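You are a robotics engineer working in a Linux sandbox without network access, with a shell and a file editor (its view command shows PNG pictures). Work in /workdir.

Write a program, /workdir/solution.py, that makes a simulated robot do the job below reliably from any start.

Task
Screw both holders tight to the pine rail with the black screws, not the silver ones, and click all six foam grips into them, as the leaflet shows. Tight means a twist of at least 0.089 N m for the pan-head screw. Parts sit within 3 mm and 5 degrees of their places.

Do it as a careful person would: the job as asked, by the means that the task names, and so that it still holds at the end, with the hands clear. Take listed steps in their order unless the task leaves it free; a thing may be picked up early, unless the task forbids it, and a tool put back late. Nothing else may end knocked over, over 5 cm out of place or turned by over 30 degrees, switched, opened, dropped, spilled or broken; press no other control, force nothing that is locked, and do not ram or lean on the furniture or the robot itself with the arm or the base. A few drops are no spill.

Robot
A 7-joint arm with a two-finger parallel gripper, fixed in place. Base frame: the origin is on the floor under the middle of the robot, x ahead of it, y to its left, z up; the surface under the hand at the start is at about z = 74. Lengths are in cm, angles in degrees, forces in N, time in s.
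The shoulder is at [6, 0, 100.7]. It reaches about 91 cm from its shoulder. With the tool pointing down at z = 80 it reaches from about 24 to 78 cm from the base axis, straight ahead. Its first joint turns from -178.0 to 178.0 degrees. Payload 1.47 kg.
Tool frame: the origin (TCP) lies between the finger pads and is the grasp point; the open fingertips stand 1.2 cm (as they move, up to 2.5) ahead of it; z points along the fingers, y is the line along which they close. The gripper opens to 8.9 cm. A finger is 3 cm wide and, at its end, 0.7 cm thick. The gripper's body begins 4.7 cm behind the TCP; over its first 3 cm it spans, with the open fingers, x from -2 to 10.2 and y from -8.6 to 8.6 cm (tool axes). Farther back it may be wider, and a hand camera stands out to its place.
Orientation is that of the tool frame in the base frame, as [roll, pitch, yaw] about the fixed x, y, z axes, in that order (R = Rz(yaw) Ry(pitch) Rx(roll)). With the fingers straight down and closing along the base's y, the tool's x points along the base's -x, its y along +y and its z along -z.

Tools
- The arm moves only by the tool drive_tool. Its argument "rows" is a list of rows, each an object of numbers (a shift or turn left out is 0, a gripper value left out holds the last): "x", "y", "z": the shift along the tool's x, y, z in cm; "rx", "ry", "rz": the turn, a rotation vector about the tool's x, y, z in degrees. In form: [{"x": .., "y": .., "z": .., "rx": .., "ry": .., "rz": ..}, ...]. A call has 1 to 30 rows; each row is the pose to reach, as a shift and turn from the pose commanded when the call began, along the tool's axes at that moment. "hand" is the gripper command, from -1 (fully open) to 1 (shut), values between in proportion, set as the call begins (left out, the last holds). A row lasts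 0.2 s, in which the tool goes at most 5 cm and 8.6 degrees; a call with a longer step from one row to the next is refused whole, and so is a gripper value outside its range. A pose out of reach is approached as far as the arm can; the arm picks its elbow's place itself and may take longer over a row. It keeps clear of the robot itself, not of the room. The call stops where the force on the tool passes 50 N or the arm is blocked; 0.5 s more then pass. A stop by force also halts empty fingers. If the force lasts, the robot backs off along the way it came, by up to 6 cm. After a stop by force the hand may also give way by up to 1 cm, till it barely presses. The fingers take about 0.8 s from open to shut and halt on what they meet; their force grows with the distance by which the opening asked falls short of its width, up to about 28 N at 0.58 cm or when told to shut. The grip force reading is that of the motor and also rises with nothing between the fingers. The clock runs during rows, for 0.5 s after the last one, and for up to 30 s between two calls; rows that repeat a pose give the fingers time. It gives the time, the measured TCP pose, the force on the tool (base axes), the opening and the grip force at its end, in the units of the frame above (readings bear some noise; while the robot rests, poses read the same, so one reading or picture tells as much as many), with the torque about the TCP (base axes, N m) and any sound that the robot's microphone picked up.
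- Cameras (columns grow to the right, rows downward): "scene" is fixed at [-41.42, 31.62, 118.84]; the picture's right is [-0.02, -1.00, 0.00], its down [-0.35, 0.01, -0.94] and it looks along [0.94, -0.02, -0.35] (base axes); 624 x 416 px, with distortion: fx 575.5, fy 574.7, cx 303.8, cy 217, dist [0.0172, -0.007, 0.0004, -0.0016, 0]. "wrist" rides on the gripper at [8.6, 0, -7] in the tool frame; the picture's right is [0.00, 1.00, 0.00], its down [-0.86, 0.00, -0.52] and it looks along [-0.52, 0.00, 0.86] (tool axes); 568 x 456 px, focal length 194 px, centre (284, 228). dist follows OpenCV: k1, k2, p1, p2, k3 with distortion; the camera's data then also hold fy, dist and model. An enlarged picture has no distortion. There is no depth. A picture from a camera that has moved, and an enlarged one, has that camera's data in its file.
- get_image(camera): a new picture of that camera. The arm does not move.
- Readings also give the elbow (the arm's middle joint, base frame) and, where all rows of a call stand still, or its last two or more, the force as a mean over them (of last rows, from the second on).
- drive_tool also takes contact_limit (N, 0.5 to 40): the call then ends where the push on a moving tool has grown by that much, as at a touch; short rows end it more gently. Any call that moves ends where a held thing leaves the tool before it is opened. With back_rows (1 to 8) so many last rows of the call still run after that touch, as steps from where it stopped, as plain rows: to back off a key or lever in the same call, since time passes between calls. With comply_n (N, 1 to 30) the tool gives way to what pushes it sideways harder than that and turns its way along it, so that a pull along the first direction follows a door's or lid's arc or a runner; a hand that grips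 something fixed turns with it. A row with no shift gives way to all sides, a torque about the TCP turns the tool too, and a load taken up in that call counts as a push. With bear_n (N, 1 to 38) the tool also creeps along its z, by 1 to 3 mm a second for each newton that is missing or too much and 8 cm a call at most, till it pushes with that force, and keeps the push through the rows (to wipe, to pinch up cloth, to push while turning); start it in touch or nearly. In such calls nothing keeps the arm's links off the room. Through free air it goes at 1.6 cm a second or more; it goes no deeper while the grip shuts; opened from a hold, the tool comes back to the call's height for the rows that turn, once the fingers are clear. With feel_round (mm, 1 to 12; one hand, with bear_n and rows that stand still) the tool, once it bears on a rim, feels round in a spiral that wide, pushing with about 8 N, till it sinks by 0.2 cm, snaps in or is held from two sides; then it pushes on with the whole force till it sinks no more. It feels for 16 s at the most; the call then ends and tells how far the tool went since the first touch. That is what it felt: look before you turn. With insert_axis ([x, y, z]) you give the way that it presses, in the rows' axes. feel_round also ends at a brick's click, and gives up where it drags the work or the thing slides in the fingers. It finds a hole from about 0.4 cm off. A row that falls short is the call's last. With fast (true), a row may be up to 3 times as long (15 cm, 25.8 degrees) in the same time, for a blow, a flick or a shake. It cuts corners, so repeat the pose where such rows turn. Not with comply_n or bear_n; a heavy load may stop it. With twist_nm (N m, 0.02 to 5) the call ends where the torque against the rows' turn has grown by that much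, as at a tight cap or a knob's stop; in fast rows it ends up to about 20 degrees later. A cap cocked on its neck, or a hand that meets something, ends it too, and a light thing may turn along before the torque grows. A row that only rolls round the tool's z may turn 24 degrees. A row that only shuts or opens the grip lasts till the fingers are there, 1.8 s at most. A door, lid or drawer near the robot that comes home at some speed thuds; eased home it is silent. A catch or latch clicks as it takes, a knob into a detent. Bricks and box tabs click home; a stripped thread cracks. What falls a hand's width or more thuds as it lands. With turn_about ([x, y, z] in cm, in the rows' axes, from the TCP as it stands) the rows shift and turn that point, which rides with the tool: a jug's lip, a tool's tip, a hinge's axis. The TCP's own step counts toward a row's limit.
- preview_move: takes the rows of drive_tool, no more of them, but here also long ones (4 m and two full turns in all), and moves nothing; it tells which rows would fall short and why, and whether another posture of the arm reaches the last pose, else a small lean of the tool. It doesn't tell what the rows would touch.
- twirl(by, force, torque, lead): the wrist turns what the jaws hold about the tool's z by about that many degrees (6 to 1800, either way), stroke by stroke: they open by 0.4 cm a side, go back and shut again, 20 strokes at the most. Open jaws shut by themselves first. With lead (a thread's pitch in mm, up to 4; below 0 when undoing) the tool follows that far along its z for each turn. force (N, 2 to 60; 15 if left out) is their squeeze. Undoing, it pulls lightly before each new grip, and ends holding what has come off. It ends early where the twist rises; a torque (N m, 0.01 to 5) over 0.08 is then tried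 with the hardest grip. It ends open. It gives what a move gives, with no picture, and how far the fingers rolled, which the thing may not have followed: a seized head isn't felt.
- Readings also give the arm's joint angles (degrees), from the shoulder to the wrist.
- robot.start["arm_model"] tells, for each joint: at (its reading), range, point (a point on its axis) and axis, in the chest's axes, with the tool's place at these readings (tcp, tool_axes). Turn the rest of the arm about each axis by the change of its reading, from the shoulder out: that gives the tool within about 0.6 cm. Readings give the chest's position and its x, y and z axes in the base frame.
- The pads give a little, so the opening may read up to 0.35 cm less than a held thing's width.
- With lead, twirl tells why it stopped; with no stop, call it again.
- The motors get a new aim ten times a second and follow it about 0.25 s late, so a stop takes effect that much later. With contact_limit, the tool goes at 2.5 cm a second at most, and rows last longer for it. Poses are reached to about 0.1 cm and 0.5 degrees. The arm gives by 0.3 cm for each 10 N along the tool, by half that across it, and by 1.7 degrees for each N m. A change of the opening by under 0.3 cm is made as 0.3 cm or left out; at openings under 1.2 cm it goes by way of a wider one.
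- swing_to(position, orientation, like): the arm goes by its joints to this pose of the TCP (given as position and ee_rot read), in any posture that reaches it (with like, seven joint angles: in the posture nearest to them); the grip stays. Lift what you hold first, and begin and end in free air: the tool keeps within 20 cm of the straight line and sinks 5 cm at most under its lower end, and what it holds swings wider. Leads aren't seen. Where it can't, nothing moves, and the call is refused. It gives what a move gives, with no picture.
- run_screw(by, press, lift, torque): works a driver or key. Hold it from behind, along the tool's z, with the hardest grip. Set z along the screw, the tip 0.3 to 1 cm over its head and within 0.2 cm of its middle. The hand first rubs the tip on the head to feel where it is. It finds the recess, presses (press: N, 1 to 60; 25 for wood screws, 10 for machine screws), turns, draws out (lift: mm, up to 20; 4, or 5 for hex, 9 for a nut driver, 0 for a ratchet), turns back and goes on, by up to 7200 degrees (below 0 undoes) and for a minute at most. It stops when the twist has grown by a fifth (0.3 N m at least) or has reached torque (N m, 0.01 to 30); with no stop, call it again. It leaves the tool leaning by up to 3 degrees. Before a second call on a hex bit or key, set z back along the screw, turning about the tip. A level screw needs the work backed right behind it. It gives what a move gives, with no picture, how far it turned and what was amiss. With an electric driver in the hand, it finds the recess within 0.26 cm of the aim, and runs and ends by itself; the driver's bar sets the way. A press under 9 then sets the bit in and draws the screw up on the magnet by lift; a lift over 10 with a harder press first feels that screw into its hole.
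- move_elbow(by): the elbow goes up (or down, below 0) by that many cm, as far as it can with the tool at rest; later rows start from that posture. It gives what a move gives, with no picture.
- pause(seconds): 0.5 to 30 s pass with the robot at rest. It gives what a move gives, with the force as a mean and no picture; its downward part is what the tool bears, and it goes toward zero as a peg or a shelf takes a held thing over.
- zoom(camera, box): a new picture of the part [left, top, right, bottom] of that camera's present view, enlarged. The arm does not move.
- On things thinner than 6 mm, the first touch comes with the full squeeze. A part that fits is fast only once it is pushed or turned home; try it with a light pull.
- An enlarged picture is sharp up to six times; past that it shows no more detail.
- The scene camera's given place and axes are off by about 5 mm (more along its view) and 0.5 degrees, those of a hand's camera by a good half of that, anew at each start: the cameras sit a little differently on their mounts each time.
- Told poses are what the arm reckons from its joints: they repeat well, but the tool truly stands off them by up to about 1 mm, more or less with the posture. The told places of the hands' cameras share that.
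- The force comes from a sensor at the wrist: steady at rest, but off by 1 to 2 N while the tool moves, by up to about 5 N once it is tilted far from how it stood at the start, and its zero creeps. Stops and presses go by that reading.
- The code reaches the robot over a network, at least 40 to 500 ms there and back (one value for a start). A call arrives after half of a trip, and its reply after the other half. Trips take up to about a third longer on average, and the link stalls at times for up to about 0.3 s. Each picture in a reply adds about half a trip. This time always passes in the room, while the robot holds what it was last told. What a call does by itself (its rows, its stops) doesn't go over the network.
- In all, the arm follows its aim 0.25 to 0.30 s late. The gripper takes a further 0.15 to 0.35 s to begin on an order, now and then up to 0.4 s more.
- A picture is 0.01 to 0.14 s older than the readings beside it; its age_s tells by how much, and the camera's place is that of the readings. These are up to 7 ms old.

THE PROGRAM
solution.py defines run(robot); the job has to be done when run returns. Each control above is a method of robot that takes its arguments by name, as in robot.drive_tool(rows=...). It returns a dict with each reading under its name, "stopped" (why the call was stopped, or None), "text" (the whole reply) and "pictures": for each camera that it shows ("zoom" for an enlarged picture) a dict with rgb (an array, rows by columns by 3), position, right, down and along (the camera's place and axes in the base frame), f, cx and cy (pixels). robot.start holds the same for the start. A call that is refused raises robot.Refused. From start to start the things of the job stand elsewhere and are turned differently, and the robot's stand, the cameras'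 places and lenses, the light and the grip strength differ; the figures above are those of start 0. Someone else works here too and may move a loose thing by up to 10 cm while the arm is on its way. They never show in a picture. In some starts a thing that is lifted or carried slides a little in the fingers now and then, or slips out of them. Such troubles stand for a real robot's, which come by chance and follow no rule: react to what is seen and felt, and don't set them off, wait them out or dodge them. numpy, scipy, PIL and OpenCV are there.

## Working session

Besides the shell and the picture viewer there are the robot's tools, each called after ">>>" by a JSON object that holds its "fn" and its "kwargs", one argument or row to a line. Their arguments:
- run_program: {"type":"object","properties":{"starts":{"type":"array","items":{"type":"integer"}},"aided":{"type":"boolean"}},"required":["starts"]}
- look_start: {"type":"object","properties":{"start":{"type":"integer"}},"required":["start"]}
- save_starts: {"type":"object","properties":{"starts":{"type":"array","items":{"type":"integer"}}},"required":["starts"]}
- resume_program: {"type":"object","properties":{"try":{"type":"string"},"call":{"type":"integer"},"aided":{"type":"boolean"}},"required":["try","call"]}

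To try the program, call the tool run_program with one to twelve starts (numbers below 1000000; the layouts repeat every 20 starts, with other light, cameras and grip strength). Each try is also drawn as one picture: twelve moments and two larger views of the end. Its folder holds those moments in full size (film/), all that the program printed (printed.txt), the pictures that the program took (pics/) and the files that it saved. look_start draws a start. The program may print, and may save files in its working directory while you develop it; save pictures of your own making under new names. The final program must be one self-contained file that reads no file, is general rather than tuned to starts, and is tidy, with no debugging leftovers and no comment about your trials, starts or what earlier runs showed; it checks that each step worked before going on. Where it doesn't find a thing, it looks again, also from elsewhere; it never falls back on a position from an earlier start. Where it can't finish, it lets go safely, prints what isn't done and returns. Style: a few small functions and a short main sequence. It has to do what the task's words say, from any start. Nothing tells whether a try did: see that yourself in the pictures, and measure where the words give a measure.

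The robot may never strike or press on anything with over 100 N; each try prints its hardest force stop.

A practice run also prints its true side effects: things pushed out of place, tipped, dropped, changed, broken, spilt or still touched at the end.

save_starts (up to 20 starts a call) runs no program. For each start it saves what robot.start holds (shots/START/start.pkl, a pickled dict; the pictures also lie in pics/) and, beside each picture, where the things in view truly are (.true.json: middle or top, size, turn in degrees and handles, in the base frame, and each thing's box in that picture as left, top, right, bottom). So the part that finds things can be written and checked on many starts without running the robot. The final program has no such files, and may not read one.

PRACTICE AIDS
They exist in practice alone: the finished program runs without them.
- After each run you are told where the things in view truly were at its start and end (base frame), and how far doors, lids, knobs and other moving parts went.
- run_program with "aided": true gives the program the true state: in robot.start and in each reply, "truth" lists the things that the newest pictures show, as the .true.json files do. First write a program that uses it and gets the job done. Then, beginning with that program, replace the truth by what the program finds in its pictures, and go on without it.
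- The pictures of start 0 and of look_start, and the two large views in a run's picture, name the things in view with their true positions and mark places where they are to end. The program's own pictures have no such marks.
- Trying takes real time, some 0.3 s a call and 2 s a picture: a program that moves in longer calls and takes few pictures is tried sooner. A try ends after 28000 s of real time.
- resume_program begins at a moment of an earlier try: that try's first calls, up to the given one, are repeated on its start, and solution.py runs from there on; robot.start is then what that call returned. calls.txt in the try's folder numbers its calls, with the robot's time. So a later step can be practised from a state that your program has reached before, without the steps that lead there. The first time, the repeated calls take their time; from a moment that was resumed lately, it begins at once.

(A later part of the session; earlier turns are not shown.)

>>> {"fn": "run_program", "kwargs": {
  "starts": [150,151,152,154,156,157,158,159],
  "aided": true
}}

```text
start 150: the program ran to its end; ended at 2075 s after 1261 calls; force stops 0; side effects: none; picture: runs/144_start150/film.png
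truly, at the start (base frame, cm): three-slot holder middle [24.1, 33.4, 77.0], turned -168.0 degrees; three-slot holder middle [39.5, 12.7, 77.0], turned -46.0 degrees; foam grip middle [50.4, 45.4, 75.3], turned 53.0 degrees; foam grip middle [30.7, 61.2, 75.3], turned 134.0 degrees; foam grip middle [23.3, 68.3, 75.3], turned -46.0 degrees; foam grip middle [23.7, 53.1, 75.3], turned 138.0 degrees; foam grip middle [37.9, 63.4, 75.3], turned -58.0 degrees; foam grip middle [41.8, 21.2, 75.3], turned -23.0 degrees; pan-head screw middle [70.2, -3.3, 74.3], turned 125.0 degrees; pan-head screw middle [49.9, 16.7, 74.3], turned -31.0 degrees; pan-head screw middle [54.3, 6.4, 74.3], turned -23.0 degrees; rack top rail middle [52.5, 28.1, 75.9], turned -45.0 degrees; leaflet middle [74.6, 41.6, 87.3], turned -43.0 degrees; boxed screw middle [16.2, 41.4, 74.7], turned -147.0 degrees; boxed screw middle [14.3, 39.4, 74.7], turned 85.0 degrees; electric cross screwdriver middle [80.4, 8.3, 89.9], turned -28.0 degrees
truly, at the end (base frame, cm): three-slot holder middle [44.5, 36.2, 80.5], turned 135.0 degrees; three-slot holder middle [60.7, 19.9, 80.5], turned 135.0 degrees; foam grip middle [40.8, 39.9, 81.2], turned -45.0 degrees; foam grip middle [60.7, 19.9, 81.2], turned 135.0 degrees; foam grip middle [64.4, 16.3, 81.2], turned 136.0 degrees; foam grip middle [48.2, 32.5, 81.2], turned -45.0 degrees; foam grip middle [57.0, 23.6, 81.2], turned 135.0 degrees; foam grip middle [44.5, 36.2, 81.2], turned -45.0 degrees; pan-head screw middle [81.2, -6.1, 74.3], turned 29.0 degrees; pan-head screw middle [70.2, -3.3, 74.3], turned 125.0 degrees; pan-head screw middle [49.9, 16.7, 74.3], turned -31.0 degrees; pan-head screw middle [54.3, 6.4, 74.3], turned -23.0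 degrees; rack top rail middle [52.5, 28.1, 75.9], turned -45.0 degrees; electric cross screwdriver middle [80.4, 8.3, 89.9], turned -28.0 degrees; way bar (green end pushed in: it drives in; red: o middle [80.2, 7.9, 84.8], slid to 0.5 (shut -0.5, open 0.5); leaflet middle [74.6, 41.6, 87.3], turned -43.0 degrees
truly, parts that move: way bar (green end pushed in: it drives in; red: o slides from -5 (shut) to 5 (open) mm: 5 at the start, 5 to 5 on the way, 5 at the end; electric cross screwdriver shaft turns from 0 (shut) to 360 (open) degrees: 0 at the start, 0 to 0 on the way, 0 at the end

start 151: the program ran to its end; ended at 2261 s after 1573 calls; force stops 0; side effects: none; picture: runs/144_start151/film.png
truly, at the start (base frame, cm): three-slot holder middle [40.9, 25.6, 77.0], turned -42.0 degrees; three-slot holder middle [55.7, 7.4, 77.0], turned 6.0 degrees; foam grip middle [37.7, 60.2, 75.3], turned -104.0 degrees; foam grip middle [42.3, 53.2, 75.3], turned -104.0 degrees; foam grip middle [37.4, 43.4, 75.3], turned -120.0 degrees; foam grip middle [40.2, 33.2, 75.3], turned -133.0 degrees; foam grip middle [40.4, 15.8, 75.3], turned 116.0 degrees; foam grip middle [68.1, 34.2, 75.3], turned 105.0 degrees; pan-head screw middle [60.8, -5.7, 74.3], turned 150.0 degrees; pan-head screw middle [70.5, -14.2, 74.3], turned -16.0 degrees; pan-head screw middle [65.9, 12.1, 74.7], turned -107.0 degrees; boxed screw middle [26.8, 37.8, 74.7], turned -147.0 degrees; boxed screw middle [23.7, 40.2, 74.7], turned -88.0 degrees; boxed screw middle [24.9, 35.9, 74.7], turned 85.0 degrees; screw carton middle [24.3, 38.0, 74.8], turned -41.0 degrees; boxed screw middle [22.0, 38.5, 74.7], turned -102.0 degrees
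truly, at the end (base frame, cm): three-slot holder middle [55.0, 32.6, 80.5], turned -45.0 degrees; three-slot holder middle [71.3, 16.5, 80.5], turned -45.0 degrees; foam grip middle [58.7, 18.6, 75.8], turned 39.0 degrees; foam grip middle [71.3, 16.5, 81.2], turned 136.0 degrees; foam grip middle [51.4, 36.3, 81.2], turned -45.0 degrees; foam grip middle [58.7, 29.0, 81.2], turned 135.0 degrees; foam grip middle [67.6, 20.2, 81.2], turned 135.0 degrees; foam grip middle [55.0, 32.6, 81.2], turned -45.0 degrees; pan-head screw middle [60.8, -5.7, 74.3], turned 150.0 degrees; pan-head screw middle [70.5, -14.2, 74.3], turned -16.0 degrees; pan-head screw middle [64.9, -9.3, 74.3], turned -159.0 degrees; pan-head screw middle [67.5, 0.7, 74.3], turned 102.0 degrees; rack top rail middle [63.2, 24.6, 75.9], turned -45.0 degrees; screw block middle [76.2, -9.8, 75.1], turned -45.0 degrees; leaflet middle [76.8, 47.9, 87.3], turned -39.0 degrees; boxed screw middle [26.8, 37.8, 74.7], turned -147.0 degrees
truly, parts that move: way bar (green end pushed in: it drives in; red: o slides from -5 (shut) to 5 (open) mm: 5 at the start, 5 to 5 on the way, 5 at the end; electric cross screwdriver shaft turns from 0 (shut) to 360 (open) degrees: 0 at the start, 0 to 0 on the way, 0 at the end
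Not done: fit foam 1 5.2

start 152: the program ran to its end; ended at 1006 s after 661 calls; force stops 0; side effects: none; picture: runs/144_start152/film.png
truly, at the start (base frame, cm): three-slot holder middle [33.5, 29.8, 77.0], turned 64.0 degrees; three-slot holder middle [43.5, 20.1, 77.0], turned -147.0 degrees; foam grip middle [17.5, 65.0, 75.3], turned -100.0 degrees; foam grip middle [18.6, 37.7, 75.3], turned -66.0 degrees; foam grip middle [27.5, 46.1, 75.3], turned -49.0 degrees; foam grip middle [45.1, 57.0, 75.3], turned 72.0 degrees; foam grip middle [16.6, 45.7, 75.3], turned -115.0 degrees; foam grip middle [20.3, 78.7, 75.3], turned -137.0 degrees; pan-head screw middle [50.0, 14.5, 74.3], turned -53.0 degrees; rack top rail middle [49.0, 38.7, 75.9], turned -45.0 degrees; electric cross screwdriver middle [73.9, 13.0, 89.9], turned -56.0 degrees; leaflet middle [71.4, 56.0, 87.3], turned -53.0 degrees; boxed screw middle [12.7, 52.0, 74.7], turned -147.0 degrees; boxed screw middle [10.8, 50.0, 74.7], turned 85.0 degrees; way bar (green end pushed in: it drives in; red: o middle [73.5, 12.7, 84.8], slid to 0.5 (shut -0.5, open 0.5)
truly, at the end (base frame, cm): three-slot holder middle [29.7, 39.9, 77.3], turned 116.0 degrees; three-slot holder middle [43.5, 20.1, 77.0], turned -147.0 degrees; foam grip middle [17.5, 65.0, 75.3], turned -100.0 degrees; foam grip middle [18.6, 37.7, 75.3], turned -66.0 degrees; foam grip middle [25.4, 45.5, 75.3], turned -3.0 degrees; foam grip middle [45.1, 57.0, 75.3], turned 72.0 degrees; foam grip middle [16.6, 45.7, 75.3], turned -115.0 degrees; foam grip middle [20.3, 78.7, 75.3], turned -137.0 degrees; pan-head screw middle [71.9, -7.5, 74.3], turned -29.0 degrees; pan-head screw middle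 [50.0, 14.5, 74.3], turned -53.0 degrees; pan-head screw middle [57.6, -2.7, 74.3], turned -117.0 degrees; pan-head screw middle [58.1, 15.2, 74.3], turned -101.0 degrees; rack top rail middle [49.0, 38.7, 75.9], turned -45.0 degrees; electric cross screwdriver middle [73.9, 13.0, 89.9], turned -56.0 degrees; way bar (green end pushed in: it drives in; red: o middle [73.5, 12.7, 84.8], slid to 0.5 (shut -0.5, open 0.5); screw block middle [62.1, 4.4, 75.1], turned -45.0 degrees
truly, parts that move: way bar (green end pushed in: it drives in; red: o slides from -5 (shut) to 5 (open) mm: 5 at the start, 5 to 5 on the way, 5 at the end; electric cross screwdriver shaft turns from 0 (shut) to 360 (open) degrees: 0 at the start, 0 to 0 on the way, 0 at the end
Not done: seat holder 0

start 154: the program ran to its end; ended at 1392 s after 932 calls; force stops 0; side effects: none; picture: runs/144_start154/film.png
truly, at the start (base frame, cm): three-slot holder middle [32.9, 24.7, 77.0], turned 112.0 degrees; three-slot holder middle [49.8, 7.4, 77.0], turned -52.0 degrees; foam grip middle [30.1, 44.6, 75.3], turned 104.0 degrees; foam grip middle [24.5, 60.6, 75.3], turned -23.0 degrees; foam grip middle [28.5, 52.9, 75.3], turned -117.0 degrees; foam grip middle [56.4, 51.6, 75.3], turned 129.0 degrees; foam grip middle [21.4, 55.7, 75.3], turned -37.0 degrees; foam grip middle [38.7, 53.1, 75.3], turned 86.0 degrees; pan-head screw middle [49.3, -0.1, 74.3], turned -171.0 degrees; pan-head screw middle [56.2, -10.1, 74.3], turned 178.0 degrees; boxed screw middle [15.0, 38.5, 74.7], turned -102.0 degrees; boxed screw middle [17.8, 35.9, 74.7], turned 85.0 degrees; boxed screw middle [16.6, 40.2, 74.7], turned -88.0 degrees; screw carton middle [17.2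, 38.0, 74.8], turned -41.0 degrees; boxed screw middle [19.7, 37.8, 74.7], turned -147.0 degrees; folded teal t-shirt middle [-1.1, 66.4, 77.1], turned -44.0 degrees
truly, at the end (base frame, cm): three-slot holder middle [47.9, 32.7, 80.5], turned 135.0 degrees; three-slot holder middle [64.2, 16.4, 80.5], turned -45.0 degrees; foam grip middle [44.3, 36.4, 81.2], turned -45.0 degrees; foam grip middle [67.8, 12.7, 81.2], turned 134.0 degrees; foam grip middle [60.5, 20.1, 81.2], turned -45.0 degrees; foam grip middle [47.9, 32.7, 81.2], turned 135.0 degrees; foam grip middle [64.2, 16.4, 81.2], turned 135.0 degrees; foam grip middle [51.6, 29.0, 81.2], turned 135.0 degrees; pan-head screw middle [49.3, -0.1, 74.3], turned -171.0 degrees; pan-head screw middle [56.2, -10.1, 74.3], turned 178.0 degrees; pan-head screw middle [60.6, 0.5, 74.3], turned 63.0 degrees; pan-head screw middle [78.0, -12.0, 74.3], turned 41.0 degrees; rack top rail middle [56.1, 24.5, 75.9], turned -45.0 degrees; screw block middle [69.2, -9.8, 75.1], turned -45.0 degrees; leaflet middle [80.6, 39.1, 87.3], turned -44.0 degrees; boxed screw middle [19.7, 37.8, 74.7], turned -147.0 degrees
truly, parts that move: way bar (green end pushed in: it drives in; red: o slides from -5 (shut) to 5 (open) mm: 5 at the start, 5 to 5 on the way, 5 at the end; electric cross screwdriver shaft turns from 0 (shut) to 360 (open) degrees: 0 at the start, 0 to 0 on the way, 0 at the end

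start 156: the program ran to its end; ended at 2216 s after 1218 calls; force stops 0; side effects: none; picture: runs/144_start156/film.png
truly, at the start (base frame, cm): three-slot holder middle [40.9, 15.6, 77.0], turned 0.0 degrees; three-slot holder middle [54.6, -0.4, 77.0], turned 160.0 degrees; foam grip middle [35.7, 28.6, 75.3], turned 13.0 degrees; foam grip middle [36.8, 59.0, 75.3], turned -72.0 degrees; foam grip middle [38.0, 49.3, 75.3], turned 11.0 degrees; foam grip middle [45.0, 52.2, 75.3], turned 22.0 degrees; foam grip middle [55.3, 46.2, 75.3], turned -53.0 degrees; foam grip middle [18.6, 50.7, 75.3], turned 53.0 degrees; pan-head screw middle [69.6, -2.7, 74.3], turned -18.0 degrees; boxed screw middle [20.2, 36.6, 74.7], turned -88.0 degrees; boxed screw middle [23.3, 34.3, 74.7], turned -147.0 degrees; boxed screw middle [18.5, 34.9, 74.7], turned -102.0 degrees; screw carton middle [20.7, 34.4, 74.8], turned -41.0 degrees; boxed screw middle [21.4, 32.4, 74.7], turned 85.0 degrees; folded teal t-shirt middle [2.5, 62.9, 77.1], turned -44.0 degrees; folded teal t-shirt middle [2.4, 63.4, 75.0], turned -46.0 degrees
truly, at the end (base frame, cm): three-slot holder middle [51.5, 29.1, 80.5], turned -45.0 degrees; three-slot holder middle [67.7, 12.8, 80.5], turned 135.0 degrees; foam grip middle [47.9, 32.8, 81.2], turned 135.0 degrees; foam grip middle [67.7, 12.8, 81.2], turned -45.0 degrees; foam grip middle [64.0, 16.5, 81.2], turned -44.0 degrees; foam grip middle [55.2, 25.4, 81.2], turned -45.0 degrees; foam grip middle [51.5, 29.1, 81.2], turned 135.0 degrees; foam grip middle [71.4, 9.1, 81.2], turned 136.0 degrees; pan-head screw middle [69.9, -19.2, 74.3], turned -89.0 degrees; pan-head screw middle [69.6, -2.7, 74.3], turned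 -18.0 degrees; pan-head screw middle [87.0, -8.8, 74.3], turned -64.0 degrees; pan-head screw middle [64.0, -12.2, 74.3], turned -39.0 degrees; rack top rail middle [59.6, 21.0, 75.9], turned -45.0 degrees; leaflet middle [79.9, 30.9, 87.3], turned -49.0 degrees; screw block middle [72.7, -13.3, 75.1], turned -45.0 degrees; boxed screw middle [23.3, 34.3, 74.7], turned -147.0 degrees
truly, parts that move: way bar (green end pushed in: it drives in; red: o slides from -5 (shut) to 5 (open) mm: 5 at the start, 5 to 5 on the way, 5 at the end; electric cross screwdriver shaft turns from 0 (shut) to 360 (open) degrees: 0 at the start, 0 to 0 on the way, 0 at the end

start 157: the program ran to its end; ended at 2304 s after 1237 calls; force stops 2, the hardest at 52 N; side effects: none; picture: runs/144_start157/film.png
truly, at the start (base frame, cm): three-slot holder middle [36.3, -19.9, 77.0], turned 0.0 degrees; three-slot holder middle [15.0, -39.3, 77.0], turned -115.0 degrees; foam grip middle [52.2, -13.8, 75.3], turned 99.0 degrees; foam grip middle [71.9, -18.2, 75.3], turned -14.0 degrees; foam grip middle [63.6, -11.6, 75.3], turned -158.0 degrees; foam grip middle [69.8, -31.7, 75.3], turned 135.0 degrees; foam grip middle [61.4, -32.9, 75.3], turned 89.0 degrees; foam grip middle [73.2, -27.2, 75.3], turned 167.0 degrees; pan-head screw middle [15.5, -51.1, 74.3], turned 92.0 degrees; boxed screw middle [46.5, -7.2, 74.7], turned -5.0 degrees; boxed screw middle [48.4, -9.2, 74.7], turned 123.0 degrees; rack top rail middle [35.1, -45.5, 75.9], turned -135.0 degrees; screw carton middle [48.6, -6.6, 74.8], turned -131.0 degrees; boxed screw middle [49.1, -4.4, 74.7], turned 168.0 degrees; boxed screw middle [50.8, -6.0, 74.7], turned -178.0 degrees
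truly, at the end (base frame, cm): three-slot holder middle [43.3, -37.3, 80.5], turned -135.0 degrees; three-slot holder middle [27.1, -53.6, 80.5], turned 45.0 degrees; foam grip middle [43.3, -37.3, 81.2], turned -135.0 degrees; foam grip middle [23.4, -57.3, 81.2], turned -135.0 degrees; foam grip middle [27.1, -53.6, 81.2], turned -135.0 degrees; foam grip middle [39.6, -41.0, 81.2], turned 45.0 degrees; foam grip middle [46.9, -33.7, 81.2], turned -135.0 degrees; foam grip middle [30.7, -49.9, 81.2], turned -135.0 degrees; pan-head screw middle [-6.7, -51.4, 74.3], turned 126.0 degrees; pan-head screw middle [0.9, -65.5, 74.3], turned 121.0 degrees; pan-head screw middle [15.8, -52.1, 74.3], turned 135.0 degrees; pan-head screw middle [-12.7, -66.3, 74.3], turned -139.0 degrees; rack top rail middle [35.1, -45.5, 75.9], turned -135.0 degrees; screw block middle [0.8, -58.5, 75.1], turned -135.0 degrees; leaflet middle [59.1, -60.3, 87.3], turned -126.0 degrees; boxed screw middle [48.4, -9.2, 74.7], turned 123.0 degrees
truly, parts that move: way bar (green end pushed in: it drives in; red: o slides from -5 (shut) to 5 (open) mm: 5 at the start, 5 to 5 on the way, 5 at the end; electric cross screwdriver shaft turns from 0 (shut) to 360 (open) degrees: 0 at the start, 0 to 0 on the way, 0 at the end

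start 158: the program ran to its end; ended at 1799 s after 1090 calls; force stops 1, the hardest at 54 N; side effects: none; picture: runs/144_start158/film.png
truly, at the start (base frame, cm): three-slot holder middle [18.8, 69.6, 77.0], turned -138.0 degrees; three-slot holder middle [43.8, 22.0, 77.0], turned -78.0 degrees; foam grip middle [30.4, 63.3, 75.3], turned 69.0 degrees; foam grip middle [22.1, 57.5, 75.3], turned 175.0 degrees; foam grip middle [36.9, 72.1, 75.3], turned 129.0 degrees; foam grip middle [52.6, 64.8, 75.3], turned -57.0 degrees; foam grip middle [31.6, 39.5, 75.3], turned -24.0 degrees; foam grip middle [22.9, 42.8, 75.3], turned -65.0 degrees; pan-head screw middle [60.6, -6.5, 74.3], turned -86.0 degrees; pan-head screw middle [56.9, 17.9, 74.3], turned 137.0 degrees; electric cross screwdriver middle [78.4, 6.9, 89.9], turned -46.0 degrees; screw block middle [65.6, 0.8, 75.1], turned -45.0 degrees; way bar (green end pushed in: it drives in; red: o middle [78.0, 6.6, 84.8], slid to 0.5 (shut -0.5, open 0.5); electric cross screwdriver shaft middle [78.4, 7.0, 79.5], turned to 0.0 degrees (shut 0.0, open 360.0); tool block middle [78.4, 7.0, 77.5], turned -46.0 degrees; rack top rail middle [52.5, 35.1, 75.9], turned -45.0 degrees
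truly, at the end (base frame, cm): three-slot holder middle [60.6, 27.0, 80.5], turned 135.0 degrees; three-slot holder middle [44.3, 43.3, 80.5], turned -45.0 degrees; foam grip middle [56.9, 30.7, 81.2], turned 134.0 degrees; foam grip middle [60.6, 27.0, 81.2], turned -45.0 degrees; foam grip middle [64.3, 23.3, 81.2], turned 135.0 degrees; foam grip middle [48.0, 39.6, 81.2], turned 135.0 degrees; foam grip middle [40.7, 46.9, 81.2], turned 135.0 degrees; foam grip middle [44.3, 43.3, 81.2], turned -45.0 degrees; pan-head screw middle [58.4, 10.8, 74.3], turned -103.0 degrees; pan-head screw middle [60.6, -6.5, 74.3], turned -86.0 degrees; pan-head screw middle [54.1, 13.8, 74.3], turned 14.0 degrees; pan-head screw middle [77.2, -8.8, 74.4], turned 60.0 degrees; rack top rail middle [52.5, 35.1, 75.9], turned -45.0 degrees; leaflet middle [75.1, 40.9, 87.3], turned -51.0 degrees; electric cross screwdriver middle [78.4, 6.9, 89.9], turned -46.0 degrees; screw block middle [65.6, 0.8, 75.1], turned -45.0 degrees
truly, parts that move: way bar (green end pushed in: it drives in; red: o slides from -5 (shut) to 5 (open) mm: 5 at the start, 5 to 5 on the way, 5 at the end; electric cross screwdriver shaft turns from 0 (shut) to 360 (open) degrees: 0 at the start, 0 to 0 on the way, 0 at the end

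start 159: the program ran to its end; ended at 1202 s after 689 calls; force stops 0; side effects: none; picture: runs/144_start159/film.png
truly, at the start (base frame, cm): three-slot holder middle [44.6, 11.7, 77.0], turned -142.0 degrees; three-slot holder middle [53.8, 0.4, 77.0], turned 96.0 degrees; foam grip middle [22.8, 46.1, 75.3], turned -123.0 degrees; foam grip middle [49.0, 49.2, 75.3], turned -56.0 degrees; foam grip middle [31.6, 22.7, 75.3], turned 65.0 degrees; foam grip middle [22.9, 59.7, 75.3], turned -177.0 degrees; foam grip middle [57.9, 39.0, 75.3], turned 121.0 degrees; foam grip middle [29.1, 35.8, 75.3], turned -59.0 degrees; rack top rail middle [56.1, 24.5, 75.9], turned -45.0 degrees; boxed screw middle [19.7, 37.8, 74.7], turned -147.0 degrees; boxed screw middle [17.8, 35.9, 74.7], turned 85.0 degrees; screw carton middle [17.2, 38.0, 74.8], turned -41.0 degrees; boxed screw middle [16.6, 40.2, 74.7], turned -88.0 degrees; boxed screw middle [15.0, 38.5, 74.7], turned -102.0 degrees; leaflet middle [76.9, 41.1, 87.3], turned -43.0 degrees
truly, at the end (base frame, cm): three-slot holder middle [47.9, 32.6, 80.5], turned -45.0 degrees; three-slot holder middle [64.2, 16.5, 80.5], turned 135.0 degrees; foam grip middle [64.2, 16.5, 81.2], turned 135.0 degrees; foam grip middle [44.3, 36.3, 81.2], turned 136.0 degrees; foam grip middle [51.6, 28.9, 81.2], turned 135.0 degrees; foam grip middle [67.9, 12.8, 81.2], turned -45.0 degrees; foam grip middle [47.9, 32.6, 81.2], turned 135.0 degrees; foam grip middle [60.5, 20.2, 81.2], turned -45.0 degrees; pan-head screw middle [75.4, -3.9, 74.3], turned 159.0 degrees; pan-head screw middle [66.2, -16.8, 74.3], turned -44.0 degrees; pan-head screw middle [73.7, -1.6, 74.3], turned -111.0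 degrees; pan-head screw middle [71.1, -4.4, 74.3], turned 62.0 degrees; rack top rail middle [56.1, 24.5, 75.9], turned -45.0 degrees; leaflet middle [76.9, 41.1, 87.3], turned -43.0 degrees; screw block middle [69.2, -9.8, 75.1], turned -45.0 degrees; electric cross screwdriver middle [85.0, -0.1, 89.9], turned -34.0 degrees
truly, parts that move: way bar (green end pushed in: it drives in; red: o slides from -5 (shut) to 5 (open) mm: 5 at the start, 5 to 5 on the way, 5 at the end; electric cross screwdriver shaft turns from 0 (shut) to 360 (open) degrees: 0 at the start, 0 to 0 on the way, 0 at the end
```

```bash
cd /workdir && wc -l src/*.py && cat dev/final.sh && cat tmp/stress2.py && ls runs | tail -15
```

```text
  103 src/a_geometry.py
   75 src/b_shapes.py
  127 src/c_arm.py
  210 src/d_vision.py
   58 src/e_space.py
  166 src/f_kinds.py
  196 src/g_bench.py
  233 src/h_handling.py
  455 src/i_job.py
 1623 total
#!/bin/bash
cd /workdir && cat src/*.py | grep -v "^ *DEBUG(" > solution.py && cd tmp && python -c "
import sys; sys.path.insert(0,'/workdir'); import solution" && cd .. && wc solution.py && awk 'length>125' solution.py | wc -l; python dev/lint.py | grep -v "^unused \(has_its\|orient\|guesses\|fit \|grasps\)"

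# practice only: let parts fall at random moments, to try the recovery
CHANCE = dict(Holder=0.5, Foam=0.3)
LAST = 'start_screw'
_pick, _follow, _attempt = pick, Arm.follow, attempt
S = dict(due=None, n=0, step=0)
def pick(bench, part, *a):
    S['due'] = None
    _pick(bench, part, *a)
    rng = S.setdefault('rng', np.random.default_rng(int(abs(bench.arm.mount).sum() * 1e6)))
    S['bench'] = bench
    if rng.uniform() < CHANCE.get(type(part).__name__, 0) and S['step'] < 3: S['due'] = rng.integers(0, 38 if len(a) > 3 else 22)
def _fo(s, poses, **o):
    if 'hand' in o: S['hand'] = o['hand']; S['due'] = None
    elif S['due'] is not None and S['bench'].held:
        if S['due'] < len(poses):
            k = S['due']; S['due'] = None; S['step'] += 1
            if k: _follow(s, poses[:k], **o)
            b = S['bench']; print('!! drop', b.held.name, s.robot.calls, origin(inverse(b.rail) @ s.pose @ inverse(b.grasp)).round())
            near = [p for p in poses[k:k + 3]]
            if gap(near[0], s.pose) > 4.5 or norm(turn_of(inverse(s.pose) @ near[0])) > 8.5: near = [s.pose]
            _follow(s, near + near[-1:] * 2, hand=float(1 - 2 * (b.span + 1) / 8.87))
            if type(b.held) is not Screw and s.pose[2, 3] < 74 + 14: s.move(raised(s.pose, 3))
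            _follow(s, [s.pose] * 4, hand=S['hand'])
            s.stopped = 'the held thing left the tool'
            return s.stopped
        S['due'] -= len(poses)
    return _follow(s, poses, **o)
Arm.follow = _fo
def attempt(bench, step, *d):
    S['step'] = 0
    return _attempt(bench, step, *d) if step.__name__ not in SKIP else True
SKIP = ('start_screw', 'drive_screw')
def print(*a, **k):
    builtins.print(*a, **k, file=_log)
    if str(a[0]).startswith('Not done') and not S.get('said'): builtins.print(*a); S['said'] = 1
137_start226
138_start226
139_start226
140_start226
141_start226
142_start226
143_start226
144_start150
144_start151
144_start152
144_start154
144_start156
144_start157
144_start158
144_start159
```

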